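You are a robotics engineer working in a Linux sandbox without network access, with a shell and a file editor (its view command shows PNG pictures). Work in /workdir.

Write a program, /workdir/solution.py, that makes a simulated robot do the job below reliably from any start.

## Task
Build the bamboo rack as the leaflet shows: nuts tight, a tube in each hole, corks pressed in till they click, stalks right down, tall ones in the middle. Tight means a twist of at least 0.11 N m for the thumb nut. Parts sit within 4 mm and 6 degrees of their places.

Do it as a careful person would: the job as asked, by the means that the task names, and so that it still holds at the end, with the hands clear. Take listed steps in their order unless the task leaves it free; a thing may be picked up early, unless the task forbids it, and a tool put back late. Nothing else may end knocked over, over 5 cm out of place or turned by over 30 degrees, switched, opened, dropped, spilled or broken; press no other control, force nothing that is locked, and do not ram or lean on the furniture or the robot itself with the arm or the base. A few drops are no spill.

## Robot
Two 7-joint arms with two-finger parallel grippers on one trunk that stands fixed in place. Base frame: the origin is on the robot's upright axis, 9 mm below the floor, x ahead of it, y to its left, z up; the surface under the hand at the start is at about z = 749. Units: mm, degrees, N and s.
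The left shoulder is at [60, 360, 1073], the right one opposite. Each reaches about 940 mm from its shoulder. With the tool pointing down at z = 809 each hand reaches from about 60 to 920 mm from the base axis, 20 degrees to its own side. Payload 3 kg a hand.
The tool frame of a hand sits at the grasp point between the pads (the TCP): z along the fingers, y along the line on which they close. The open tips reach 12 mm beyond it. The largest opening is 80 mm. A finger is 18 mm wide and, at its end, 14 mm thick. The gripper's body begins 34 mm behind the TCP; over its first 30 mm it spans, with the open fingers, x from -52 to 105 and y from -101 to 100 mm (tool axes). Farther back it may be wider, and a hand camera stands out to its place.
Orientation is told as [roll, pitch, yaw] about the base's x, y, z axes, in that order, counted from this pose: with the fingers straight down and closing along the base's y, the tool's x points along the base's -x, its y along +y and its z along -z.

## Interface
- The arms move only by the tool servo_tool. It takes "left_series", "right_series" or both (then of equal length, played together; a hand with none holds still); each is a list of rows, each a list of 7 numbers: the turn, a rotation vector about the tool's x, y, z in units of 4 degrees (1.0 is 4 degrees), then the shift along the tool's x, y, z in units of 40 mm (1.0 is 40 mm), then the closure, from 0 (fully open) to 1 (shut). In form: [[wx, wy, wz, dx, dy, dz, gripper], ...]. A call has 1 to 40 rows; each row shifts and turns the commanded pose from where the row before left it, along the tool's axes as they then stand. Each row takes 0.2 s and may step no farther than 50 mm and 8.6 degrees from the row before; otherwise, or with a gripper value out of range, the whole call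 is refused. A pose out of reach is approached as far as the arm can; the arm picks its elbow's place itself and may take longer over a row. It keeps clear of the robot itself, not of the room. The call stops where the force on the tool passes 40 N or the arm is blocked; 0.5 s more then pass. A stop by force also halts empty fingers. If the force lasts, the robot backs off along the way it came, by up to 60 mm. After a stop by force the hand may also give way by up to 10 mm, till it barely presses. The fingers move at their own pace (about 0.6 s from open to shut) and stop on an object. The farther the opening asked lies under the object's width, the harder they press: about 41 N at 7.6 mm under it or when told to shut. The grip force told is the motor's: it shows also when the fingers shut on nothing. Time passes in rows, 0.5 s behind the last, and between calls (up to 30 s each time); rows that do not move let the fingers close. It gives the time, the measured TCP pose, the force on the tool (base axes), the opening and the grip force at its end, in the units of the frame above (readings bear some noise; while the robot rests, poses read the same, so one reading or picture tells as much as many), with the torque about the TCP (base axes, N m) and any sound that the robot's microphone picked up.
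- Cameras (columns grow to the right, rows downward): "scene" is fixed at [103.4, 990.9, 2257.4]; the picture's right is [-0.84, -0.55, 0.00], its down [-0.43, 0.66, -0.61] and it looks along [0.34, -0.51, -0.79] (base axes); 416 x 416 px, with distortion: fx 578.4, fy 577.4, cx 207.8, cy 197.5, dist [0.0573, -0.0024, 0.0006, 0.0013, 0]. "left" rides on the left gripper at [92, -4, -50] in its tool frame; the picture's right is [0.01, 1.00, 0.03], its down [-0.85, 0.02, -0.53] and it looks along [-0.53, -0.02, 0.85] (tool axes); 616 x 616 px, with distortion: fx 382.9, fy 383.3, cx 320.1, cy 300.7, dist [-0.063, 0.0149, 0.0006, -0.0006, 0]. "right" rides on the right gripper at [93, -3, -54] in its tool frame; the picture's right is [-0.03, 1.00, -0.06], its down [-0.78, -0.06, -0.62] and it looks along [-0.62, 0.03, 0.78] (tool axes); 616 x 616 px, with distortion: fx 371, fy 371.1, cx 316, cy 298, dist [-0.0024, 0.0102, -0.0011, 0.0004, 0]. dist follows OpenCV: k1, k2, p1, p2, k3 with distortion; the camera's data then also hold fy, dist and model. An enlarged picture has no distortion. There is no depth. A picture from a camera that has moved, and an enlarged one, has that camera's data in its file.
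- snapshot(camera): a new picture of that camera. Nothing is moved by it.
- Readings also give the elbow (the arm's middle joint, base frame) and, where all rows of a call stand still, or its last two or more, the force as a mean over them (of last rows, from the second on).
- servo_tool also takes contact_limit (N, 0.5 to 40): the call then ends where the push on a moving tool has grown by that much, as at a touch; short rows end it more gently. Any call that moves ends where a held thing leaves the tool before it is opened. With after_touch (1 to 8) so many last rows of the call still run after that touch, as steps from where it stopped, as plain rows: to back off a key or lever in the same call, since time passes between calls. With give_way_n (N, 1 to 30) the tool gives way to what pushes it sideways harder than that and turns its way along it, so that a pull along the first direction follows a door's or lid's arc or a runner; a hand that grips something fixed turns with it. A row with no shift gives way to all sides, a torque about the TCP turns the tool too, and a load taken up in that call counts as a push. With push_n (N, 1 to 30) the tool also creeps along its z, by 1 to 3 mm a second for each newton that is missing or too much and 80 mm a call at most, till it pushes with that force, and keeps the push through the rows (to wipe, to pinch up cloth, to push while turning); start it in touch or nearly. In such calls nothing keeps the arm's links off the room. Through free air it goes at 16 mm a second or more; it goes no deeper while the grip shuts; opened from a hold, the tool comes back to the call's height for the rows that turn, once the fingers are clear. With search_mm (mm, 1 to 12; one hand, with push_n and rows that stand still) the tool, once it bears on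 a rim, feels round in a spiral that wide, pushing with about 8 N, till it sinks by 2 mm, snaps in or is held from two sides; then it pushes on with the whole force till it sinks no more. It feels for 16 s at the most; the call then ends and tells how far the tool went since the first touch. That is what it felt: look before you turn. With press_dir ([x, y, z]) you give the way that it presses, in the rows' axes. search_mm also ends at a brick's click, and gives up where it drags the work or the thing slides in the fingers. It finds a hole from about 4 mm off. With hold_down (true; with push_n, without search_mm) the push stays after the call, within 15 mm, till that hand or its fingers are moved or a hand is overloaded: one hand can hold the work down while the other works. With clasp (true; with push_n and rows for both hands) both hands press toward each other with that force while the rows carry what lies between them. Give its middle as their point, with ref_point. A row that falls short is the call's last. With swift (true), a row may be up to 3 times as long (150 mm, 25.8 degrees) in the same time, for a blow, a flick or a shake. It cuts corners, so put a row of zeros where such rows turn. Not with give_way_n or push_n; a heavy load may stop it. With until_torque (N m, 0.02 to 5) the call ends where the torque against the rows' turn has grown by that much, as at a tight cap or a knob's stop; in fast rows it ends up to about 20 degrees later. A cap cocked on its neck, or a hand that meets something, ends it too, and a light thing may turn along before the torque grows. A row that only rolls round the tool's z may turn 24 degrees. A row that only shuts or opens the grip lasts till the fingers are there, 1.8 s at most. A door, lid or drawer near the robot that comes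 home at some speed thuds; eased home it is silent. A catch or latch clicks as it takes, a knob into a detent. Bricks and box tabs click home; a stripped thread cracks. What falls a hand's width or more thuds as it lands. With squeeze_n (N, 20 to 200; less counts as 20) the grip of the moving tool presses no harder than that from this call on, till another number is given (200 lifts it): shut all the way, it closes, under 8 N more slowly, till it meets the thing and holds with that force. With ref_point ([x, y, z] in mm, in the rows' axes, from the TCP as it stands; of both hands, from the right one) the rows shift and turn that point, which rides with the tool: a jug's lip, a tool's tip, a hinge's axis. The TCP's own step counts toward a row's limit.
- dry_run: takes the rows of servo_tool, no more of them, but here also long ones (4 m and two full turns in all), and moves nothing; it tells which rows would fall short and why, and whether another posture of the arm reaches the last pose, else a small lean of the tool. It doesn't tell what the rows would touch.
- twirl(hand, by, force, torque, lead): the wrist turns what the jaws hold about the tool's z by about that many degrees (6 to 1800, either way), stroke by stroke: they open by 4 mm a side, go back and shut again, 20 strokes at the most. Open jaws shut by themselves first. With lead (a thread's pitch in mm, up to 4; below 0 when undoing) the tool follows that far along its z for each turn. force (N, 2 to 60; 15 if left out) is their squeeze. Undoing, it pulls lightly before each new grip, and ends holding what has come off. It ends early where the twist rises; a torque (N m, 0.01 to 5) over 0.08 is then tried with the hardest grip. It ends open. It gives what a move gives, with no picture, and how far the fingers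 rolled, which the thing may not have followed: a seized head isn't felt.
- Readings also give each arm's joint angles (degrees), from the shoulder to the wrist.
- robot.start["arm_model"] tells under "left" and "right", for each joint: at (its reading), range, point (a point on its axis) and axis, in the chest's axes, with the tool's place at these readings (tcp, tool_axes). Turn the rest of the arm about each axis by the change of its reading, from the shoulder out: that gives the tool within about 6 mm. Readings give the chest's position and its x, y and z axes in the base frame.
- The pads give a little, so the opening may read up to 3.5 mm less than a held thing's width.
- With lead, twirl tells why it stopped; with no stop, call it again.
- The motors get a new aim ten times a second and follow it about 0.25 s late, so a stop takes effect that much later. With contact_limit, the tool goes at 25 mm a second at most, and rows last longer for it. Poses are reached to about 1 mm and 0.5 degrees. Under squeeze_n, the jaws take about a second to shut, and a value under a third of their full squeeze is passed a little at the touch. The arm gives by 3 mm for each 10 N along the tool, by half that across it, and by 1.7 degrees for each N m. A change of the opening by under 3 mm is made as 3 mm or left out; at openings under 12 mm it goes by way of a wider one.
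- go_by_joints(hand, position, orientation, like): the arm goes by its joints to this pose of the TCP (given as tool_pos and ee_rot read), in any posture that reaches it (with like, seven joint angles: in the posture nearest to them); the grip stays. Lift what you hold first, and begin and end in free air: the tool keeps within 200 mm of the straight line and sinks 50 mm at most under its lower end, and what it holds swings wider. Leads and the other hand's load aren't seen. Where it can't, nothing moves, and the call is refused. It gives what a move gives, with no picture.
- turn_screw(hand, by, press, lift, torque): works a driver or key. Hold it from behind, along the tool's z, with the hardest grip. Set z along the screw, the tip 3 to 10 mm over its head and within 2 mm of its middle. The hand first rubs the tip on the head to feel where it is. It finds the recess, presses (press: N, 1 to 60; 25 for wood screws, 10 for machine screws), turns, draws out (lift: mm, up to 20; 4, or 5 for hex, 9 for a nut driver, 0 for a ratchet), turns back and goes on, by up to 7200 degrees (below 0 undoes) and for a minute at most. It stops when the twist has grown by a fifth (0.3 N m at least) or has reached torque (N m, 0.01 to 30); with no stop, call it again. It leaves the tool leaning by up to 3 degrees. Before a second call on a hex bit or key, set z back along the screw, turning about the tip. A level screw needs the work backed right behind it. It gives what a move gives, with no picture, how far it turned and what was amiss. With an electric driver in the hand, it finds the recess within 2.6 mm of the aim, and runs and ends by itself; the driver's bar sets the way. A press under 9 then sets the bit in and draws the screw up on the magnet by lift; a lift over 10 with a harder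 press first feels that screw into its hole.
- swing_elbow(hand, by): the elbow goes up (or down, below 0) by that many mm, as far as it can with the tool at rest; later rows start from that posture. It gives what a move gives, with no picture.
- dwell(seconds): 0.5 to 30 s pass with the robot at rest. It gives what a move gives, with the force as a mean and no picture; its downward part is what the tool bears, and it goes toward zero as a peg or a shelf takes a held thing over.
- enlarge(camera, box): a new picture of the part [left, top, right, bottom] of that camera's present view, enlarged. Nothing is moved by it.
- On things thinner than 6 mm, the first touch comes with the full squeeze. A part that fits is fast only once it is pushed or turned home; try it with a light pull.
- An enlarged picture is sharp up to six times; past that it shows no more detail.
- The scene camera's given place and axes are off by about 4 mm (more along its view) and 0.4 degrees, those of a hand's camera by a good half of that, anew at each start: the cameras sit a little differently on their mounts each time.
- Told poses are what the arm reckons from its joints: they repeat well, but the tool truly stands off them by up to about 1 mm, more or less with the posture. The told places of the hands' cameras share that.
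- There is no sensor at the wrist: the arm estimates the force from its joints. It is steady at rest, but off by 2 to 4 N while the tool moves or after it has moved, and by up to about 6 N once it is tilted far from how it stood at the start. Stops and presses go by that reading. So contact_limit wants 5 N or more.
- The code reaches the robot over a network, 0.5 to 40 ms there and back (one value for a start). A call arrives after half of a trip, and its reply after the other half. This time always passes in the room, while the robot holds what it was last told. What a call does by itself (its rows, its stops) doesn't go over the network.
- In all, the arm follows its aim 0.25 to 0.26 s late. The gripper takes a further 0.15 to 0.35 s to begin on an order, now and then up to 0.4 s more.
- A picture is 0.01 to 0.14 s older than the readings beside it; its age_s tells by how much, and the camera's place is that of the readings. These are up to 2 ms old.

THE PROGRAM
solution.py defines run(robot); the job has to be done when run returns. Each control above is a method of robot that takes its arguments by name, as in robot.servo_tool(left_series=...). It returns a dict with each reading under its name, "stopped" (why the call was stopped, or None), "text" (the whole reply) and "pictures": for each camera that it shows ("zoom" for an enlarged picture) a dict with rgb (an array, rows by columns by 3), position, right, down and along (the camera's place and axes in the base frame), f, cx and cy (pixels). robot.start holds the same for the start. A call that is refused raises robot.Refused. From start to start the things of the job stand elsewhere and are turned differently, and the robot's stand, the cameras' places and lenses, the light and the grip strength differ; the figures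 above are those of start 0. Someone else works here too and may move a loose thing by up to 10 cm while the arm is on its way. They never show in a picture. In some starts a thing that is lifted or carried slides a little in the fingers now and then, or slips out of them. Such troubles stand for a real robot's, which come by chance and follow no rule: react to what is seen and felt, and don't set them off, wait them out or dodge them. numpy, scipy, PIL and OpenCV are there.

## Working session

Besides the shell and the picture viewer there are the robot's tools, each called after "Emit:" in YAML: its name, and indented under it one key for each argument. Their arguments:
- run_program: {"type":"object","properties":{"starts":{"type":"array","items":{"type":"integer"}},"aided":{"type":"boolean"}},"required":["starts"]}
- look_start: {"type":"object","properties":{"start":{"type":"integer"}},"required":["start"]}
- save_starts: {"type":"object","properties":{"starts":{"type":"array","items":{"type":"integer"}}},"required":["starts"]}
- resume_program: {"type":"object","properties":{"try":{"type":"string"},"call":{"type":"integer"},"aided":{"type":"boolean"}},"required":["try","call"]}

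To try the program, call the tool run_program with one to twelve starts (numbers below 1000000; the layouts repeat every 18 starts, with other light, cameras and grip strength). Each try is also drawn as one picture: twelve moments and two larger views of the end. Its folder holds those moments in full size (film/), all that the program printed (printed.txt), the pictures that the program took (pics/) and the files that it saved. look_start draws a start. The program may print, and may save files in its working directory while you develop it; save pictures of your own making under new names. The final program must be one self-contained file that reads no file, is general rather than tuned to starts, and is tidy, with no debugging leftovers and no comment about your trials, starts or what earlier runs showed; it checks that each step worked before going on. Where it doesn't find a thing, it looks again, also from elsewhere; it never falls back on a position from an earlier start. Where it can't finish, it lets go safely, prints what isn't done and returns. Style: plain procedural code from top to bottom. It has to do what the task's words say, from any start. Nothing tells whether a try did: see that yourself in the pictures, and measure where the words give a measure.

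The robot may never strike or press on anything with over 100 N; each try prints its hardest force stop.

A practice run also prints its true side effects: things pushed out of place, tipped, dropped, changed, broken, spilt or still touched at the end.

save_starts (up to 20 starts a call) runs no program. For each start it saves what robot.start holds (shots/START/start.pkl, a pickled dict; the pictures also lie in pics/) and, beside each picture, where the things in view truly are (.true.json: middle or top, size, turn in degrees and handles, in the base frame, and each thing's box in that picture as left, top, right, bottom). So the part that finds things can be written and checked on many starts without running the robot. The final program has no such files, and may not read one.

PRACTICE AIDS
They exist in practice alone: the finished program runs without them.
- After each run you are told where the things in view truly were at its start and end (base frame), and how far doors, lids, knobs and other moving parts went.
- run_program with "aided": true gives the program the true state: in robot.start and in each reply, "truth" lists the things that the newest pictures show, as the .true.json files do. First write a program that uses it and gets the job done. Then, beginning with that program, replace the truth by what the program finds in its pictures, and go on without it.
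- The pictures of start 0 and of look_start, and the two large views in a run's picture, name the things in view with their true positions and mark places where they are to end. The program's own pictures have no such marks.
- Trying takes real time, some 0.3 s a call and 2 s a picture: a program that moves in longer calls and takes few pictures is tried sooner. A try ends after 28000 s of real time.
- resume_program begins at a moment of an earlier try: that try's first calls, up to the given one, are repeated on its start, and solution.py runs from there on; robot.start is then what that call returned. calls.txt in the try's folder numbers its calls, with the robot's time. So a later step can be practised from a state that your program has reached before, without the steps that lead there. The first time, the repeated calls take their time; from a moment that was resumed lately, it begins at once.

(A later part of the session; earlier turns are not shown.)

```bash
cd /workdir/dev; cat src/40_view.py src/50_find.py
```

```text
# ---------------------------------------------------------------- pictures

def make_view(picture, hand, hands):
    """A picture without distortion, with its edges, and with the hands that stand in its way."""
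    rgb, f = picture["rgb"], picture["f"]
    lens = np.array([[f, 0, picture["cx"]], [0, f, picture["cy"]], [0, 0, 1]])
    if "dist" in picture:
        given = lens.copy()
        given[1, 1] = picture["fy"]
        maps = cv2.initUndistortRectifyMap(given, np.array(picture["dist"], float), None, lens, rgb.shape[1::-1], cv2.CV_32F)
        rgb = cv2.remap(rgb, *maps, cv2.INTER_CUBIC, borderMode=cv2.BORDER_REPLICATE)
    axes = Rotation.from_matrix(np.c_[picture["right"], picture["down"], picture["along"]]).as_matrix()
    view = Record(hand=hand, hands=hands, rgb=rgb, f=f, centre=lens[:2, 2], size=len(rgb),
                  pose=pose_of(picture["position"], axes) @ now.camera_error[hand])
    colour_axes = np.array([[0.33, 0.34, 0.33], [-0.9, 0.9, 0], [-0.35, -0.35, 0.7]], np.float32)
    view.image = cv2.GaussianBlur(24 * np.sqrt(rgb.astype(np.float32) + 16), (0, 0), 0.9) @ colour_axes.T
    gx, gy = (cv2.Sobel(view.image, -1, i, 1 - i, scale=1 / 8) for i in (1, 0))
    xx, xy, yy = (gx * gx).sum(2), (gx * gy).sum(2), (gy * gy).sum(2)
    view.grain = float(np.clip(2.2 * np.sqrt(np.percentile(xx + yy, 35)), 1.2, 4.0))
    pixels = grid(*[np.arange(4, view.size, 8)] * 2)[:, ::-1]
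    covered = hidden(view.pose[:3, 3] + 300 * rays(view, pixels), view.pose[:3, 3], hands)
    covered = cv2.dilate(covered.reshape(-1, int(np.sqrt(len(pixels)))).astype(np.uint8), np.ones((3, 3)))
    view.free = 1 - cv2.resize(covered, rgb.shape[1::-1], interpolation=cv2.INTER_NEAREST)
    view.edges = ((xx - yy + 2j * xy) / (xx + yy + view.grain ** 2)).astype(np.complex64)
    view.free[[0, -1]] = view.free[:, [0, -1]] = 0
    return view


def rays(view, pixels):
    return unit(np.c_[(pixels - view.centre) / view.f, np.ones(len(pixels))]) @ view.pose[:3, :3].T


def project(view, points):
    local = to_local(view.pose, points)
    return view.f * local[..., :2] / np.maximum(local[..., 2:], 1) + view.centre


def pixel_size(view, point):
    return max(to_local(view.pose, point)[2], 1) / view.f


def look_up(image, pixels):
    index = np.clip(pixels + 0.5, 0, len(image) - 1).astype(np.int32)
    return image[index[..., 1], index[..., 0]]


def matched_features(views):
    """Features that two views share: both views' numbers and both rays in the cameras' axes."""
    sift = cv2.SIFT_create(1200, contrastThreshold=0.03, enable_precise_upscale=True)
    features = []
    for view in views:
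        keys, described = sift.detectAndCompute(cv2.cvtColor(view.rgb, cv2.COLOR_RGB2GRAY), view.free)
        features.append((rays(view, np.array([key.pt for key in keys])) @ view.pose[:3, :3], described))
    matches = []
    for i, j in combinations(range(len(views)), 2):
        for best, second in cv2.BFMatcher().knnMatch(features[i][1], features[j][1], k=2):
            if best.distance < 0.75 * second.distance:
                matches.append((i, j, *features[i][0][best.queryIdx], *features[j][0][best.trainIdx]))
    matches = np.array(matches)
    return matches[:, 0].astype(int), matches[:, 1].astype(int), matches[:, 2:5], matches[:, 5:]


def crossing(poses_a, rays_a, poses_b, rays_b):
    """By what angle pairs of rays miss each other, where they come nearest, and the sine between them."""
    a, b = np.einsum("nij,nj->ni", poses_a[:, :3, :3], rays_a), np.einsum("nij,nj->ni", poses_b[:, :3, :3], rays_b)
    baseline = poses_b[:, :3, 3] - poses_a[:, :3, 3]
    across_a, across_b, normal = np.cross(baseline, a), np.cross(baseline, b), np.cross(a, b)
    miss = (across_a * b).sum(1) / np.sqrt((across_a ** 2 + across_b ** 2).sum(1) + 1e-9)
    depth = (across_b * normal).sum(1) / ((normal ** 2).sum(1) + 1e-12)
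    return miss, poses_a[:, :3, 3] + depth[:, None] * a, np.linalg.norm(normal, axis=1) * (depth > 150)


def calibrate(views):
    """Finds how each camera truly sits on its hand, corrects the views, and returns the points that they share."""
    i, j, rays_i, rays_j = matched_features(views)
    count = len(views)
    to_views = np.zeros((6 * count, 12 + 6 * count))
    for k, view in enumerate(views):
        first = 6 * HANDS.index(view.hand)
        to_views[6 * k:6 * k + 6, first:first + 6] = np.diag([2.5] * 3 + [0.004] * 3)
        to_views[6 * k:6 * k + 6, 12 + 6 * k:18 + 6 * k] = np.diag([0.25] * 3 + [0.0004] * 3)
    share = np.minimum(1, 60 / np.bincount(i * count + j)[i * count + j])
    errors = np.zeros(12 + 6 * count)
    for noise in (0.004, 0.002, 0.001, 0.0007) + (0.0005,) * 5:
        poses = np.array([v.pose @ advanced(np.eye(4), e) for v, e in zip(views, (to_views @ errors).reshape(-1, 6))])
        miss, points, parallax = crossing(poses[i], rays_i, poses[j], rays_j)
        slope = np.zeros((len(i), 6 * count))
        for k, step in enumerate(1e-5 * np.eye(6)):
            nudged = poses @ advanced(np.eye(4), step)
            slope[np.arange(len(i)), 6 * i + k] = (crossing(nudged[i], rays_i, poses[j], rays_j)[0] - miss) / 1e-5
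            slope[np.arange(len(i)), 6 * j + k] = (crossing(poses[i], rays_i, nudged[j], rays_j)[0] - miss) / 1e-5
        slope = slope @ to_views
        weighted = slope.T * (share * (abs(miss) < 5 * noise) * (parallax > 0) / (noise ** 2 + miss ** 2))
        errors -= np.linalg.solve(weighted @ slope + np.eye(len(errors)), weighted @ miss + errors)
    for view, pose in zip(views, poses):
        view.pose = pose
    for hand, error in zip(HANDS, errors[:12].reshape(2, 6) * ([2.5] * 3 + [0.004] * 3)):
        now.camera_error[hand] = now.camera_error[hand] @ advanced(np.eye(4), error)
    return points[(abs(miss) < 0.0012) & (parallax > 0.15)]


# ---------------------------------------------------------------- matching outlines

def shown_edges(view, group, spacing, others=()):
    """The part of a group's outline that the view shows, with other bodies and the hands in the way."""
    eye = view.pose[:3, 3]
    points, tangents = (np.vstack(parts) for parts in zip(*[outline(body, eye, spacing) for body in group]))
    pixels = project(view, points)
    keep = (pixels.min(1) > 4) & (pixels.max(1) < view.size - 5)
    points, tangents = points[keep], tangents[keep]
    keep = ~hidden(points, eye, [body for body in (*group, *others, *view.hands) if body.kind != "tube"])
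    return points[keep], tangents[keep]


def agreement(view, points, tangents, shifts):
    """For each shift of an outline and each of its points: the pixel, and +1 on an edge along it, -1 on one across."""
    along = unit(project(view, points + tangents) - project(view, points))
    local = to_local(view.pose, points).astype(np.float32) + (shifts @ view.pose[:3, :3]).astype(np.float32)[:, None]
    pixels = local[..., :2] * (np.float32(view.f) / np.maximum(local[..., 2:], 1)) + view.centre.astype(np.float32)
    return pixels, -(look_up(view.edges, pixels) * ((along[:, 0] - 1j * along[:, 1]) ** 2).astype(np.complex64)).real


def scores(group, views, shifts=np.zeros((1, 3)), others=(), spacing=2.0):
    """How well the views show a group of bodies after each of some small shifts: 0 not at all, 1 perfectly."""
    total, count = np.zeros(len(shifts)), 5
    for view in views:
        points, tangents = shown_edges(view, group, spacing, others)
        if len(points):
            total += agreement(view, points, tangents, shifts)[1].sum(1)
            count += len(points)
    return total / count


def nearest_edges(view, points, tangents, reach):
    """For outline points: the direction in which they can be measured, the way to the nearest edge, and its clearness."""
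    pixels = project(view, points)
    along = unit(project(view, points + 0.1 * tangents) - pixels)
    across = along[:, ::-1] * [1, -1]
    slope = np.stack([((project(view, points + 0.1 * axis) - pixels) * across).sum(1) / 0.1 for axis in np.eye(3)], 1)
    per_mm = np.linalg.norm(slope, axis=1)
    width = np.clip(reach * per_mm, 1.0, 25.0)
    steps = span(2 * np.median(width) + 2, 0.75)
    profile = 0
    for aside in (-1.5, 0, 1.5):
        where = (pixels[:, None] + aside * along[:, None] + steps[:, None] * across[:, None]).astype(np.float32)
        profile = profile + cv2.remap(view.image, where, None, cv2.INTER_LINEAR, borderMode=cv2.BORDER_REPLICATE) / 3
    strength = np.linalg.norm(np.gradient(profile, 0.75, axis=1), axis=2)
    before, here, after = strength[:, :-2], strength[:, 1:-1], strength[:, 2:]
    found = look_up(view.edges, pixels[:, None] + steps[1:-1, None] * across[:, None])
    aligned = np.clip((found * ((across[:, :1] - 1j * across[:, 1:]) ** 2)).real / (abs(found) + 1e-6), 0, 1) ** 3
    offset = steps[1:-1] + 0.75 * np.clip((after - before) / (2 * np.maximum(2 * here - before - after, 1e-6)), -0.5, 0.5)
    clear = (here >= before) * (here > after) * aligned * here ** 2 / (here ** 2 + view.grain ** 2)
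    best = np.arange(len(points)), (clear * here ** 0.3 * np.exp(-0.5 * (offset / width[:, None]) ** 2)).argmax(1)
    return slope / per_mm[:, None], offset[best] / per_mm, clear[best], 1 / per_mm


def fit(groups, slacks, views, reaches=(2.5, 1.5, 0.8, 0.5, 0.3), others=(), spacing=2.0, resize=False):
    """Moves rigid groups of bodies until their outlines lie on the edges in the views.

    A slack is (pose, shifts, turns): how far a group may be off along and about the axes of that pose.
    Each view may itself be slightly off, which cancels between groups that it shows together.
    With resize, the size of the kit is fitted too. Returns the moved groups.
    """
    spreads = [np.r_[np.broadcast_to(shifts, 3), np.radians(np.broadcast_to(turns, 3))] for _, shifts, turns in slacks]
    spreads = np.concatenate(spreads + [np.full(3 * len(views), 0.4), [0.03 * resize]])
    state, scale, moved = np.zeros(len(spreads)), now.scale, groups
    for reach in reaches:
        rows, ways, weights, widths = [np.zeros((0, len(state)))], [[]], [[]], [[]]
        for (v, view), (g, group) in product(enumerate(views), enumerate(moved)):
            own = slice(6 * len(groups) + 3 * v, 6 * len(groups) + 3 * v + 3)
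            view = placed(view, shifted(view.pose, (state * spreads)[own]))
            rest = [body for other in moved if other is not group for body in other]
            points, tangents = shown_edges(view, group, spacing, [*rest, *others])
            if len(points) < 3:
                continue
            direction, way, clear, pixel = nearest_edges(view, points, tangents, reach)
            frame = slacks[g][0]
            row = np.zeros((len(points), len(state)))
            row[:, 6 * g:6 * g + 3] = direction @ frame[:3, :3]
            row[:, 6 * g + 3:6 * g + 6] = np.cross(points - frame[:3, 3], direction) @ frame[:3, :3]
            row[:, own] = -direction
            row[:, -1] = ((points - group[0].pose[:3, 3]) * direction).sum(1)
            rows.append(row * spreads)
            ways.append(way + rows[-1] @ state)
            weights.append(clear * min(1, 60 / len(points)) / (0.2 ** 2 + (0.5 * pixel) ** 2))
            widths.append(np.maximum(0.7 * reach, 0.7 * pixel))
        rows, ways, weights, widths = np.vstack(rows), np.concatenate(ways), np.concatenate(weights), np.concatenate(widths)
        for _ in range(4):
            weighted = rows.T * (weights / (1 + ((ways - rows @ state) / widths) ** 2) ** 2)
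            state = np.linalg.solve(weighted @ rows + np.eye(len(state)), weighted @ ways)
        now.scale = scale * (1 + state[-1] * spreads[-1])
        changes = [frame @ advanced(np.eye(4), (state * spreads)[6 * g:6 * g + 6]) @ inverse(frame)
                   for g, (frame, _, _) in enumerate(slacks)]
        moved = [[thing(body.kind, change @ body.pose) for body in group] for group, change in zip(groups, changes)]
    return moved


def refined(body, views, shifts=3.0, turns=0.0, others=(), **options):
    """One body, fitted to the views and scored."""
    body = fit([[body]], [(pose_of(middle_of(body), body.pose[:3, :3]), shifts, turns)], views, others=others, **options)[0][0]
    body.score = scores([body], views, others=others)[0]
    return body


# ---------------------------------------------------------------- finding things

def best_of(bodies, count=1):
    return sorted(bodies, key=lambda body: -body.score)[:count]


def sweep(body, views, centre, reach, count):
    """Slides a body over a level area; returns it at the places where its outline matches best."""
    steps = span(50, 2.0)
    shifts, found = grid(steps, steps, [0]), []
    for tile in grid(span(reach[0] + 49, 100), span(reach[1] + 49, 100)) + centre[:2]:
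        there = placed(body, pose_of([*tile, body.pose[2, 3]], body.pose[:3, :3]))
        total, seen = np.zeros(len(shifts)), np.full(len(shifts), 0.5)
        for view in views:
            free = look_up(view.free, project(view, middle_of(there) + shifts)) > 0
            if free.any():
                total[free] += agreement(view, *outline(there, view.pose[:3, 3], 6.0), shifts[free])[1].mean(1)
                seen += free
        match = (total / seen).reshape(len(steps), -1)
        peaks = np.flatnonzero((match >= cv2.dilate(match, np.ones((7, 7)))) & (match > 0.15))
        found += [thing(body.kind, shifted(there.pose, shifts[k]), match.flat[k]) for k in peaks]
    return best_of(found, count)


def rows_of_four(found, spacing):
    """Poses of the rows of four evenly spaced things that best explain what was found, the best first."""
    places, weights = np.array([body.pose[:3, 3] for body in found]), np.array([body.score for body in found])
    rows = []
    for a, b in combinations(places, 2):
        gaps = round(np.linalg.norm(b - a) / spacing)
        if 1 <= gaps <= 3 and abs(np.linalg.norm(b - a) / gaps / spacing - 1) < 0.09:
            for first in range(gaps - 3, 1):
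                row = a + (first + np.arange(4))[:, None] * (b - a) / gaps
                near = np.exp(-(np.linalg.norm(row[:, None] - places, axis=2) / 6) ** 2)
                rows.append(Record(pose=pose_of(row.mean(0), turn(UP, heading(b - a))), score=(near * weights).max(1).mean(),
                                   scale=np.linalg.norm(b - a) / gaps / spacing))
    return best_of(rows, len(rows))


def find_boards(kind, views, centre, reach, heights, resize=False):
    """The base or the rail, found by its row of holes; the likeliest first."""
    top, scale, boards = CIRCLES[kind][0][1], now.scale, []
    for height in heights:
        tried = []
        holes = sweep(thing("hole", pose_of(UP * (height + top * scale))), views, centre, reach, 40)
        for row in rows_of_four(holes, 50 * scale):
            if len(tried) < 4 and all(np.linalg.norm(row.pose[:3, 3] - place) > 10 for place in tried):
                tried.append(row.pose[:3, 3])
                now.scale = scale * row.scale if resize else scale
                board = refined(thing(kind, shifted(row.pose, -UP * top * scale)), views, 6, (0.3, 0.3, 3),
                                reaches=(4, 3, 2, 1, 0.5), spacing=4.0, resize=resize)
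                board.scale, now.scale = now.scale, scale
                boards.append(board)
    return best_of(boards, len(boards))


def find_mat(holder, views, centre):
    """A mat and its four holders, which stand along its far edge."""
    found = sweep(thing(holder, pose_of(UP * (now.table + MAT * now.scale))), views, centre, (200, 200), 30)
    for row in rows_of_four(found, 60 * now.scale)[:1]:
        axes = row.pose[:3, :3] @ turn(UP, 0 if row.pose[0, 1] > 0 else 180)
        holders = [refined(thing(holder, shifted(row.pose, x * now.scale * axes[:, 0])), views, (3, 3, 0.5))
                   for x in (-90, -30, 30, 90)]
        mat = thing("mat", pose_of(row.pose[:3, 3] - now.scale * (69 * axes[:, 1] + MAT * UP), axes))
        return [refined(mat, views, (5, 5, 0.3), (0, 0, 1.5), spacing=6.0)] + holders
    return []


def edge_near(a, b, views, direction, reach):
    """How far along the direction the clearest straight edge lies from the line a to b, and how clear it is."""
    line, steps = line_edge(a, b, 8.0), span(reach, 1.0)
    total, count = np.zeros(len(steps)), np.full(len(steps), 20.0)
    for view in views:
        shown = line[look_up(view.free, project(view, line[:, :3])) > 0]
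        pixels, match = agreement(view, shown[:, :3], shown[:, 3:], steps[:, None] * direction)
        total += (match * look_up(view.free, pixels)).sum(1)
        count += look_up(view.free, pixels).sum(1)
    return steps[(total / count).argmax()], (total / count).max()


def find_table_edge(views, behind):
    """A pose on the table's front edge, ahead of a point on the table; its x axis points onto the table."""
    edges = []
    for yaw in span(24, 0.75):
        pose = pose_of([*behind[:2], now.table], turn(UP, yaw)) @ pose_of([-190, 0, 0])
        way, score = edge_near(*to_world(pose, [[0, -250, 0], [0, 250, 0]]), views, pose[:3, 0], 130)
        edges.append(Record(pose=pose @ pose_of([way, 0, 0]), score=score))
    return best_of(edges)[0].pose


def find_leaflet(points, views):
    """The leaflet as a solid: the steep plane that holds most of the points above the table."""
    points = points[(abs(points - [1000, now.base.pose[1, 3], now.table + 200]) < [300, 700, 185]).all(1)]
    best = points[:0]
    for a, b, c in np.random.default_rng(0).choice(points, (500, 3)) if len(points) else []:
        normal = unit(np.cross(b - a, c - a))
        members = points[abs((points - a) @ normal) < 2.5]
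        if abs(normal[0]) > 0.5 and len(members) > len(best):
            best = members
    if len(best) < 40:
        return []
    best = best[cKDTree(best).query(best, 12)[0][:, -1] < 45]
    back = np.linalg.eigh(np.cov(best.T))[1][:, 0]
    back = back * np.sign(back[0])
    across = unit(np.cross(UP, back))
    pose = pose_of(best.mean(0), np.c_[back, across, np.cross(back, across)])
    low, high = to_local(pose, best).min(0), to_local(pose, best).max(0)
    foot = (now.table - pose[2, 3]) / pose[2, 2]
    right, left = (y + edge_near(*to_world(pose, [[0, y, foot], [0, y, foot + 250]]), views, across, 45)[0]
                   for y in (low[1] - 30, high[1] + 30))
    solids = [(False, 59, (left + right) / 2, 61, (left - right) / 2 + 2, foot, max(high[2] + 40, foot + 380))]
    return [make_body("leaflet", pose, solids)]


def support_at(point):
    """The height of the table or of the mat that lies there."""
    inside = [[point[0], point[1], now.table + 3]]
    return now.table + MAT * now.scale * any(distance_to(body, inside)[0] < 0 for body in now.scenery if body.kind == "mat")


def axis_points(body, count=8):
    return to_world(body.pose, np.linspace(0.1, 0.9, count)[:, None] * UP * length_of(body.kind))


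def accept(candidates, others, count, least):
    """The best candidates that rest on something and do not stand inside each other or inside the others."""
    taken = []
    for body in best_of(candidates, len(candidates)):
        rivals = [other for other in (*others, *taken) if other.kind not in ("mat", HOLDER.get(body.kind))]
        if body.score > least and all(distance_to(other, axis_points(body)).min() > body.solids[0][3] / 2 for other in rivals):
            skin = to_world(body.pose, surface(with_leaves(body).solids, 4.0))
            gaps = [skin[:, 2].min() - now.table] + [distance_to(other, skin).min() for other in (*others, *taken)]
            if gaps[0] > -8 and min(gaps) < 4.5:
                taken.append(body)
    return taken[:count]


def find_small(kind, views, centre, reach, others, count):
    """Sleeves, nuts or corks: upright if there are enough of those, else on any face."""
    length, radius = length_of(kind), thing(kind, np.eye(4)).solids[0][3]
    lying = [turn(UP, yaw) @ turn(Y_AXIS, 90) for yaw in (range(0, 180, 10) if kind == "sleeve" else range(0, 360, 20))]
    fallen = [pose_of(UP * radius, axes) for axes in lying] + [pose_of(UP * length, turn(Y_AXIS, 180))] * (kind != "sleeve")
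    candidates = []
    for poses, least in (([np.eye(4)], 0.55), (fallen, 0.42)):
        rough = [body for pose, rise in product(poses, (0, MAT * now.scale))
                 for body in sweep(thing(kind, shifted(pose, UP * (now.table + rise))), views, centre, reach, 15)
                 if accept([body], others, 1, 0)]
        candidates += [refined(body, views, 2.5, (8, 8, 0), others) for body in best_of(rough, 3 * count + len(poses))]
        found = accept(candidates, others, count, least)
        if len(found) == count:
            break
    return found


def greenness(view, point):
    """How much greener than its surroundings each pixel is, for things about as far away as the point."""
    if not hasattr(view, "green"):
        logs = np.log(cv2.GaussianBlur(view.rgb.astype(np.float32), (0, 0), 1.2) + 12)
        width = int(np.clip(70 * view.f / np.linalg.norm(view.pose[:3, 3] - point), 31, 301))
        green = logs @ np.float32([-0.78, 1, -0.22])
        around = cv2.morphologyEx(green, cv2.MORPH_OPEN, np.ones((width, width)))
        view.green = green - np.maximum(around + np.median(green - around), np.percentile(green, 85))
    return view.green


def tinted(points, views, level, others=()):
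    """For each point, the share of the views in which it looks green."""
    green, seen = np.zeros((2, len(points)))
    for view in views:
        pixels = project(view, points)
        free = look_up(view.free, pixels) * ~hidden(points, view.pose[:3, 3], [body for body in others if body.kind not in HOLDER])
        green += free * np.clip(look_up(greenness(view, points[len(points) // 2]), pixels) / level - 0.5, 0, 1)
        seen += free
    return green / np.maximum(seen, min(3, len(views)))


def run_through(points, middle, axis, radius):
    """Which points lie along a line, in the unbroken run that is nearest to its middle."""
    along = (points - middle) @ axis
    near = ((points - middle) ** 2).sum(1) - along ** 2 < radius ** 2
    ordered = np.sort(np.r_[along[near], 0])
    breaks = ordered[:-1][np.diff(ordered) > 14] + 1
    return near & (along > breaks[breaks < 0].max(initial=-np.inf)) & (along < breaks[breaks > 0].min(initial=np.inf))


def straight_runs(points, radius, shortest):
    """Splits points into straight runs of about that radius; gives the middle and the direction of each."""
    chance, runs = np.random.default_rng(0), []
    while len(runs) < 10 and len(points) > 20:
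        sample = points[chance.permutation(len(points))[:2000]]
        lines = [((a + b) / 2, unit(b - a)) for a, b in chance.choice(sample, (1500, 2))
                 if 0.5 * shortest < np.linalg.norm(b - a) < 2 * shortest]
        middle, axis = max(lines, key=lambda line: run_through(sample, *line, radius).sum(), default=(0 * UP, UP))
        for _ in range(3):
            members = points[run_through(points, middle, axis, radius + 1.5)]
            if len(members) < shortest * radius ** 2 / 60:
                return runs
            middle, axis = members.mean(0), np.linalg.eigh(np.cov(members.T))[1][:, 2]
        runs.append((middle, axis * np.sign(axis[2] + 1e-9)))
        points = points[~run_through(points, middle, axis, radius + 7)]
    return runs


def stalk_along(line, views, others):
    """The stalk on the axis of a pose. Its green length, pale nodes and dark leaves tell its kind and which way it lies."""
    axis, steps = line[:3, 2], span(260, 1.0)
    points = line[:3, 3] + steps[:, None] * axis
    red, seen = np.zeros(len(steps)), 1e-6
    for view in views:
        facing = points + 5.5 * unit(np.cross(axis, np.cross(view.pose[:3, 3] - points, axis)))
        free = look_up(view.free, project(view, facing)) * ~hidden(facing, view.pose[:3, 3], others)
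        profile = np.log(look_up(view.rgb[..., 0], project(view, facing)) + 12.0)
        red += free * np.clip(profile - np.median(profile[abs(steps) < 50]), -0.4, 0.4)
        seen += free
    red, green = red / seen, tinted(points, views, STALK_TINT, others)
    node = np.clip(5 * (red - np.maximum(np.roll(red, 5), np.roll(red, -5))), 0, 1) * np.roll(green, 6) * np.roll(green, -6)
    upright, best = axis[2] > 0.9, (40, None)
    for kind, way in product(STEM, (1,) if upright else (1, -1)):
        stalk, stem = thing(kind, pose_of(line[:3, 3], turn_onto(UP, way * axis))), STEM[kind] * now.scale
        feet = (support_at(line[:3, 3]) - line[2, 3]) / axis[2] + span(4, 0.5) if upright else span(70, 0.5) - way * stem / 1.6
        along = way * (steps - feet[:, None])
        merit = (((along > 0) & (along < stem + 32)) @ (green - 0.1 - 0.5 * (seen > 1)) - 4 * ((along > stem + 2) & (along < stem + 17)) @ (red * green)
                 + 25 * sum(np.interp(feet + way * z, steps, node - 0.3 * (seen > 1)) for _, z, _ in stalk.circles))
        if merit.max() > best[0]:
            best = merit.max(), placed(stalk, shifted(stalk.pose, feet[merit.argmax()] * axis))
    return best[1]


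def tube_along(line, views, others):
    """The tube on the axis of a pose. Its open end is where one looks through one wall instead of two."""
    axis, length = line[:3, 2], length_of("tube")
    tube = thing("tube", shifted(line, -axis * length / 2))
    slides = span(25, 0.5)[:, None] * axis
    tube = placed(tube, shifted(tube.pose, slides[scores([tube], views, slides, others).argmax()]))
    paling = []
    for view, (end, inward) in product(views, ((to_world(tube.pose, UP * length), -axis), (tube.pose[:3, 3], axis))):
        slant = np.tan(np.arcsin(min(0.85, abs(unit(end - view.pose[:3, 3]) @ axis))))
        pixels = project(view, end + np.array([[0], [5 * slant], [16 * slant + 2], [20 * slant + 2]]) * inward)
        paling.append(look_up(greenness(view, end), pixels) @ [-1, -1, 1, 1] * (slant > 0.45) * look_up(view.free, pixels).all())
    top, foot = (np.mean([p for p in paling[k::2] if p] or [0]) for k in (0, 1))
    return tube if top > foot or axis[2] > 0.9 else placed(tube, tube.pose @ pose_of(UP * length, turn(X_AXIS, 180)))


def find_long(kind, views, centre, reach, others, count):
    """Tubes, or stalks of either length, standing or lying: found by their colour, then fitted by their outline."""
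    level, along = (STALK_TINT, stalk_along) if kind in STEM else (TUBE_TINT, tube_along)
    points = grid(span(reach[0], 6), span(reach[1], 6), np.arange(4, length_of(kind) + 12, 6)) + [*centre[:2], now.table]
    points = points[tinted(points, views, level) > 0.45]
    for body in others:
        points = points[distance_to(body, points) > (30 if body.kind in STEM and kind == "tube" else 0)]
    points = np.vstack([(points[:, None] + grid(*[(-1.5, 1.5)] * 3)).reshape(-1, 3), [*centre[:2], now.table]])
    points = points[tinted(points, views, level, others) > 0.8]
    candidates, half = [], thing(kind, np.eye(4)).solids[0][6] / 2
    runs = straight_runs(points, thing(kind, np.eye(4)).solids[0][3], 0.6 * length_of(kind))
    if kind == "tube":
        runs += [(middle_of(body), UP) for body in sweep(thing(kind, pose_of(UP * (now.table + 4))), views, centre, reach, 30)
                 if tinted(axis_points(body), views, level).mean() > 0.75][:8]
    for middle, axis in runs:
        body = thing(kind, pose_of(middle - half * axis, turn_onto(UP, axis)))
        body = refined(body, views, (5, 5, 0.1), (8, 8, 0), others, reaches=(5, 4, 2.5, 1.5), spacing=4.0)
        body = along(shifted(body.pose, half * body.pose[:3, 2]), views, others) if body.score > 0.15 else None
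        if body and tinted(axis_points(body), views, level, others).mean() > 0.65:
            candidates.append(refined(body, views, 1.5, (2, 2, 0), others, reaches=(1.5, 0.8, 0.4)))
    return accept(candidates, others, count, 0.33)
```

```bash
cd /workdir/dev; cat src/60_plan.py src/70_moves.py
```

```text
# ---------------------------------------------------------------- planning

def rack():
    return [now.base] + [thing(kind, now.base.pose @ pose) for kind, pose in now.mounted]


def all_but(*bodies):
    return [body for body in (*now.scenery, *now.parts, *rack()) if all(body is not other for other in bodies)]


def obstacles(*without):
    return [with_leaves(body) for body in all_but(*without)] + now.rests


def held_part():
    return thing(now.held.kind, tool(now.held.hand) @ now.held.pose)


def arm_bodies(hand, pose, angles):
    _, _, _, elbow, wrist, _, _ = kinematics(hand, angles[None])[1][0]
    forearm = make_body("hand", pose_of(wrist, turn_onto(UP, unit(elbow - wrist))), [(True, 0, 0, 75, 75, -60, 440)])
    return [gripper(pose, opening(hand)), forearm]


@cache
def hand_skin():
    """Points on the shut hand, the gap that each needs, and the way in which it moves as the jaws open."""
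    solids = gripper(np.eye(4), 0.01).solids
    parts = [(surface(solids[:2], 3.5), 1.0, 0.5), (surface(solids[2:6], 5), 2.0, 0.5), (surface(solids[6:], 12), 7.0, 0)]
    return (np.vstack([points for points, _, _ in parts]), np.concatenate([np.full(len(points), gap) for points, gap, _ in parts]),
            np.vstack([np.sign(points) * Y_AXIS * share for points, _, share in parts]))


def arm_skin(hand, pose, angles, width, load=None):
    """Points on a hand, its forearm and what it holds, and the gap that each needs."""
    points, gaps, opens = hand_skin()
    _, _, _, elbow, wrist, _, _ = kinematics(hand, angles[None])[1][0]
    held = to_world(load.pose, surface(with_leaves(thing(load.kind, load.pose)).solids, 8)) if load else np.zeros((0, 3))
    points = to_world(pose, np.vstack([points + width * opens, held]))
    return np.vstack([points, np.linspace(wrist, elbow, 6)]), np.r_[gaps, np.zeros(len(held)), np.full(6, 80)]


def clearance(points, gaps, bodies, enough):
    """By how much the points clear the bodies, beyond the gaps that they need; at most what is enough."""
    for body in bodies:
        near = ((points - to_world(body.pose, UP * body.ball[0])) ** 2).sum(1) < (body.ball[1] + gaps + max(enough, 0)) ** 2
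        if near.any():
            enough = min(enough, (distance_to(body, points[near]) - gaps[near]).min())
    return enough


def grips(kind):
    """The ways to hold a thing: the tool's pose in the thing's frame, the width between the pads, and a cost."""
    def grip(pad_middle, lean, width, cost):
        axes = tool_axes(0, lean, 0)
        return Record(pose=pose_of(pad_middle - PAD_AHEAD * axes[:, 2], axes), lean=lean, width=width, cost=cost)

    def extent(lean):
        return PAD_HALF * (abs(np.cos(np.radians(lean))) + abs(np.sin(np.radians(lean))))

    size, width = now.scale, 2 * thing(kind, np.eye(4)).solids[0][4]
    if kind == "base":
        return [grip([x * size, side * 26.2 * size, POCKET_FLOOR * size + 1.5 + extent(lean)], lean, 29.5 * size, abs(x) / 10 + abs(lean) / 4)
                for x, side, lean in product(HOLES, (-1, 1), (0, -10, 10))]
    if kind == "rail":
        return [grip([x, 0, 4.2], lean, width, abs(x) / 12 + abs(lean) / 10) for x, lean in product(span(50, 12.5), (0, -12, 12))]
    ways = []
    for lean in (*span(90, 15), -110, 110, -135, 135):
        if kind in ("nut", "cork"):
            heights = [extent(lean) + (2.5 if kind == "nut" else 9.5) if abs(lean) <= 90 else length_of(kind) - extent(lean) - 1.5]
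        else:
            heights = size * np.array(GRIP_HEIGHTS[kind])
        shallow = extent(lean) - width / 2 + 1.2
        for (rank, height), out in product(enumerate(heights), (0, shallow / 2, shallow) if abs(lean) >= 45 and shallow > 0 else (0,)):
            way = grip([np.sign(lean) * out, 0, height], lean, width, rank + out / 5 + abs(lean) / (30 if kind == "cork" else 90))
            points, gaps, _ = hand_skin()
            if distance_to(with_leaves(thing(kind, np.eye(4))), to_world(way.pose, points[gaps > 2])).min() > 2:
                ways.append(way)
    return ways


def same_poses(body):
    """The poses in which a body would look just as it does."""
    if body.kind in ("base", "rail"):
        return np.array([body.pose @ pose_of(0, turn(UP, spin)) for spin in ((0,) if body.kind == "base" else (0, 180))])
    pose = body.pose @ pose_of(0, turn(UP, heading(body.pose[2 if tilt(body.pose) > 5 else 0, :3])))
    ends = [pose, pose @ pose_of(UP * length_of("sleeve"), turn(Y_AXIS, 180))] if body.kind == "sleeve" else [pose]
    return np.array([end @ pose_of(0, turn(UP, spin)) for end in ends for spin in range(0, 360, 10)])


def crowding(hand, pose, angles, width, bodies):
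    """The cost of working with open jaws at a pose, coming along the tool and leaving upward; and how far to open."""
    flat = [body for body in bodies if body.kind == "mat"]
    bodies = [body for body in bodies if body.kind != "mat"]
    best = np.inf, 0
    for play, cost in ((14, 0), (9, 0.7), (5, 2.5)):
        points, gaps = arm_skin(hand, pose, angles, width + play)
        if cost < best[0] and min((points[:, 2] - gaps).min() - now.table, clearance(points, gaps, flat, 1)) > -0.8:
            room = 8
            for way, direction in [(0, UP), *product((12, 26, 42, 60, 85), (UP, -pose[:3, 2]))]:
                room = clearance(points + way * direction, gaps, bodies, room) if room > 0 else room
            best = min(best, (cost + (8 - room) ** 2 / 10 if room > 0 else np.inf, width + play))
    return best


def plan_transfer(parts, targets, ways, hands=HANDS):
    """The easiest way to take one of the parts to one of the targets in one grip, or None."""
    bodies = [*parts, *targets]

    @cache
    def reachable(hand, number):
        poses = same_poses(bodies[number])[None] @ np.array([way.pose for way in ways])[:, None]
        angles, cost = postures(hand, poses)
        cost += abs(angles[:, 6]) / 120 + abs(angles[:, 4]) / 150 + np.linalg.norm(bodies[number].pose[:3, 3] - shoulder(hand)) / 100
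        return poses, angles.reshape(len(ways), -1, 7), cost.reshape(len(ways), -1) + getattr(bodies[number], "cost", 0)

    @cache
    def easiest(hand, number, k):
        poses, angles, costs = (values[k] for values in reachable(hand, number))
        around = obstacles(getattr(bodies[number], "origin", bodies[number]), *parts[:len(parts) == 1])
        best = Record(cost=np.inf)
        for spin in np.argsort(costs):
            if costs[spin] < best.cost:
                cost, width = crowding(hand, poses[spin], angles[spin], ways[k].width + getattr(bodies[number], "skew", 0), around)
                if costs[spin] + cost < best.cost:
                    best = Record(cost=costs[spin] + cost, pose=poses[spin], width=width, body=bodies[number])
        return best

    options = [(ways[k].cost + reachable(hand, i)[2][k].min() + reachable(hand, j)[2][k].min(), hand, i, j, k)
               for hand, i, j, k in product(hands, range(len(parts)), range(len(parts), len(bodies)), range(len(ways)))]
    best, least = None, np.inf
    for bound, hand, i, j, k in sorted(options):
        if bound < least and easiest(hand, j, k).cost < np.inf:
            pick, put = easiest(hand, i, k), easiest(hand, j, k)
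            if ways[k].cost + pick.cost + put.cost < least:
                best, least = Record(hand=hand, grip=ways[k], pick=pick, put=put), ways[k].cost + pick.cost + put.cost
    note("plan", best and (best.hand, "lean", best.grip.lean, best.grip.pose[:3, 3], "pick", best.pick.pose, best.pick.width, best.pick.cost, "put", best.put.pose, best.put.width, best.put.cost))
    return best


def route(hand, goal, width):
    """Poses and postures on the lowest way to a goal that keeps well clear of everything: up, across and down."""
    start, load = tool(hand), now.held if now.held and now.held.hand == hand else None
    first, last = joints(hand), postures(hand, goal)[0][0]
    around = obstacles(now.base if load and load.kind == "base" else None)
    shares = np.linspace(0, 1, 25)[:, None]
    angles = first + shares * (last - first)
    turned = kinematics(hand, angles)[0]
    misfits = difference(turned[0], start) * (1 - shares) + difference(turned[-1], goal) * shares
    turned = [advanced(pose, misfit) for pose, misfit in zip(turned, misfits)]
    line = start[:3, 3] + shares * (goal[:3, 3] - start[:3, 3])
    effort = np.cumsum([0] + [max(np.linalg.norm(line[1] - line[0]), 300 * np.linalg.norm(difference(a, b)[3:]))
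                              for a, b in zip(turned, turned[1:])])
    knots = np.unique(np.r_[np.searchsorted(effort, np.arange(0, effort[-1] - 15, 30)), 0, 24])
    for height in min(start[2, 3], goal[2, 3]) + np.arange(0, 400, 20):
        way = [(pose_of([*line[k, :2], max(line[k, 2], height)], turned[k][:3, :3]), angles[k]) for k in knots]
        enough = min(22, 0.3 * effort[-1])
        skins = (arm_skin(hand, pose, posture, width, load) for pose, posture in way)
        if height > now.table + 380 or all(clearance(points[:-6], gaps[:-6], around, enough) >= enough and points[:, 2].min() > now.table + enough for points, gaps in skins):
            break
    return way


def view_pose(hand, point, azimuth, elevation, distance):
    """The tool's pose from which its camera looks at a point."""
    direction = turn(UP, azimuth) @ turn(Y_AXIS, elevation)[:, 0]
    axes = tool_axes(0, elevation - 60, azimuth)
    return pose_of(point - distance * direction - axes @ now.camera[hand][:3, 3], axes)


def drawn_in(hand, pose):
    """The nearest pose toward the shoulder that the arm reaches with ease."""
    inward = unit((shoulder(hand) - pose[:3, 3]) * [1, 1, 0])
    poses = [shifted(pose, way * inward) for way in range(0, 400, 10)]
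    return poses[np.argmin(np.maximum(postures(hand, poses)[1], 1) + np.arange(len(poses)) / 20)]


# ---------------------------------------------------------------- moving and looking

def rest_pose(hand):
    return pose_of([380, SIDE[hand] * 520, 1150], tool_axes())


def travel(hand, goal, width=None):
    """Takes a hand through free air to a pose; the other arm makes room first."""
    other = OTHER[hand]
    if np.isinf(postures(hand, goal)[1][0]):
        raise Setback("a place is out of reach")
    way = route(hand, goal, max(opening(hand), width or 0))
    in_the_way = arm_bodies(other, tool(other), joints(other))
    if not np.allclose(goal, rest_pose(hand)) and miss(other, rest_pose(other)) > 20:
        if any(clearance(*arm_skin(hand, pose, angles, 80, now.held), in_the_way, 40) < 40 for pose, angles in way[1:]):
            travel(other, rest_pose(other))
    corners = [pose for pose, _ in way]
    rise = corners[:1] * 2 if corners[0][2, 3] > tool(hand)[2, 3] + 1 else []
    sink = corners[-1:] * 2 if corners[-1][2, 3] > goal[2, 3] + 1 else []
    arrived = follow(hand, rise + corners[4:-2:4] + sink + [goal], width)
    check_hold(hand)
    wanted = way[-1][1]
    if not arrived and np.linalg.norm(now.read[hand + "_contact_force"]) > 15:
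        raise Setback("the arm met something on its way")
    if miss(hand, goal) > 3 or np.linalg.norm(kinematics(hand, wanted[None])[1][0, 3] - now.read[hand + "_elbow"]) > 90:
        note("posture reset", miss(hand, goal), joints(hand), wanted)
        high = shifted(goal, UP * max(0, now.table + 330 - goal[2, 3]))
        follow(hand, [shifted(tool(hand), UP * max(0, high[2, 3] - tool(hand)[2, 3]))])
        orientation = Rotation.from_matrix(high[:3, :3] @ tool_axes()).as_euler("xyz", degrees=True)
        call("go_by_joints", hand=hand, position=high[:3, 3].tolist(), orientation=orientation.tolist(), like=wanted.tolist())
        follow(hand, [goal])
        check_hold(hand)
        if miss(hand, goal) > 3:
            raise Setback("the arm fell short")


def check_hold(hand):
    """Raises a setback if what the hand held has left it."""
    if now.held and now.held.hand == hand and opening(hand) < now.held.width - 5:
        now.lost, now.held = held_part(), None
        raise Setback(f"the {now.lost.kind} slipped out")


def look(hand, point=None, radius=0):
    """A view from a hand's camera; with a point, enlarged to that many mm around it."""
    hands = [gripper(tool(h), opening(h)) for h in HANDS]
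    if point is None:
        return make_view(now.robot.snapshot(camera=hand)["pictures"][hand], hand, hands)
    lens = camera_at(hand, tool(hand))
    half = np.clip(radius / pixel_size(lens, point), lens.size / 12, lens.size / 2 - 1)
    middle = np.clip(project(lens, point), half, lens.size - half)
    box = np.r_[middle - half, middle + half].astype(int).tolist()
    return make_view(now.robot.enlarge(camera=hand, box=box)["pictures"]["zoom"], hand, hands)


def camera_at(hand, pose):
    return placed(now.lens[hand], pose @ now.camera[hand] @ now.camera_error[hand])


def look_from(hand, point, azimuth, elevation, distance):
    pose = drawn_in(hand, view_pose(hand, np.array(point, float), azimuth, elevation, distance))
    travel(hand, shifted(pose, UP * max(0, now.table + 290 - pose[2, 3])), 80)
    return look(hand)


def find_base():
    """Looks over the table until the base shows; gives its rough place and the views taken."""
    views = []
    for aside, hand in product((0, 250, -250), HANDS):
        aim = np.array([710, 80 + aside + 60 * SIDE[hand], now.table])
        views.append(look_from(hand, aim, -35 * SIDE[hand], 55, 520))
        found = [board for view in views[-2:] for board in find_boards("base", [view], aim, (250, 400), [now.table], True)]
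        if hand == HANDS[-1] and found and best_of(found)[0].score > 0.6:
            return best_of(found)[0], views
    raise Setback("the base is nowhere to be seen")


def survey():
    """Looks at the whole table from many sides, calibrates the cameras on it and finds everything."""
    now.base, views = find_base()
    middles = {hand: np.array([740, now.base.pose[1, 3] + 290 * SIDE[hand], now.table]) for hand in HANDS}
    for hand in HANDS[::-1]:
        travel(OTHER[hand], rest_pose(OTHER[hand]))
        side = SIDE[hand]
        views += [look_from(hand, middles[hand] + side * aside * Y_AXIS, side * azimuth, elevation, distance)
                  for aside, azimuth, elevation, distance in SURVEY]
    points = calibrate(views)
    now.scale = now.base.scale
    base, shifts = thing("base", now.base.pose), grid(span(24, 2), span(24, 2), span(30, 2))
    base = placed(base, shifted(base.pose, shifts[scores([base], views, shifts, spacing=8.0).argmax()]))
    now.base = refined(base, views, 4, (0.2, 0.2, 3), spacing=4.0, resize=True)
    if now.base.score < 0.5:
        raise Setback("the base is not where it seemed to be")
    now.table = now.base.pose[2, 3]
    centre, reach = np.array([780, now.base.pose[1, 3], now.table]), (300, 640)
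    now.parts = [rail for rail in find_boards("rail", views, centre, reach, [now.table + 17.5], True)[:1] if rail.score > 0.6]
    now.scale = now.parts[0].scale if now.parts else now.scale
    now.base = refined(thing("base", now.base.pose), views, 1, (0.2, 0.2, 1), spacing=4.0)
    now.table_edge = find_table_edge(views, now.base.pose[:3, 3])
    now.scenery = find_leaflet(points, views)
    for holder, hand in (("tube holder", "left"), ("stalk holder", "right")):
        mat = find_mat(holder, views, middles[hand])
        now.scenery += mat
        now.rests += [thing("rests", body.pose) for body in mat[:holder == "tube holder"]]
    for kind in ("short stalk", "tube", "cork", "sleeve", "nut"):
        find_missing(kind, views, centre, reach)
    note("survey", now.scale, now.table, [(body.kind, body.pose, body.score) for body in all_but()])
    show("survey", views[3:7:3] + views[9:13:3], all_but())


def missing(kind):
    """How many parts of a kind are unaccounted for; both kinds of stalk count together."""
    kinds = STEM if kind in STEM else (kind,)
    known = [part.kind for part in now.parts] + [name for name, _ in now.mounted]
    return sum(step[0] in kinds for step in STEPS) - sum(name in kinds for name in known)


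def find_missing(kind, views, centre, reach):
    if missing(kind) > 0 and kind == "rail":
        heights = now.table + np.array([17.5, 0, 8, 22, 13])
        now.parts += [rail for rail in find_boards(kind, views, centre, reach, heights)[:1] if rail.score > 0.55]
    elif missing(kind) > 0:
        now.parts += (find_long if kind in HOLDER else find_small)(kind, views, centre, reach, all_but(), missing(kind))


def watch(hand, point, work):
    """Puts a hand where its camera sees a point from the side while the other hand works there in the given poses."""
    other = OTHER[hand]
    worker = [body for pose, angles in zip(work, postures(other, work)[0]) for body in arm_bodies(other, pose, angles)]
    sight = heading(point - camera_at(other, work[0]).pose[:3, 3])
    poses = [tool(hand)] + [view_pose(hand, point, *place) for place in product(range(0, 360, 15), (20, 32), (340, 420, 520))]
    angles, costs = postures(hand, poses)
    for k, pose in enumerate(poses):
        lens = camera_at(hand, pose)
        toward = point - lens.pose[:3, 3]
        marks = point + np.array([[0], [12], [-8]]) * UP
        opaque = [body for body in obstacles() if body.kind in STEM] + [worker[0], gripper(pose, 80)]
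        if abs(project(lens, point) / lens.size - 0.5).max() > 0.38 or hidden(marks, lens.pose[:3, 3], opaque)[[0, 2]].any():
            costs[k] += 10
        costs[k] += (4 * np.cos(np.radians(heading(toward) - sight)) ** 2 + np.linalg.norm(toward) / 150
                     + (k > 0) * (1.5 + abs(angles[k] - joints(hand)).max() / 100))
    for k in np.argsort(costs)[:np.isfinite(costs).sum()]:
        skin = arm_skin(hand, poses[k], angles[k], 80)
        if clearance(*skin, obstacles(), 30) >= 30 and clearance(*skin, worker, 55) >= 55:
            note("watch", hand, k, costs[k], poses[k])
            if k:
                travel(hand, poses[k], 80)
            return
    note("no watch pose")
```

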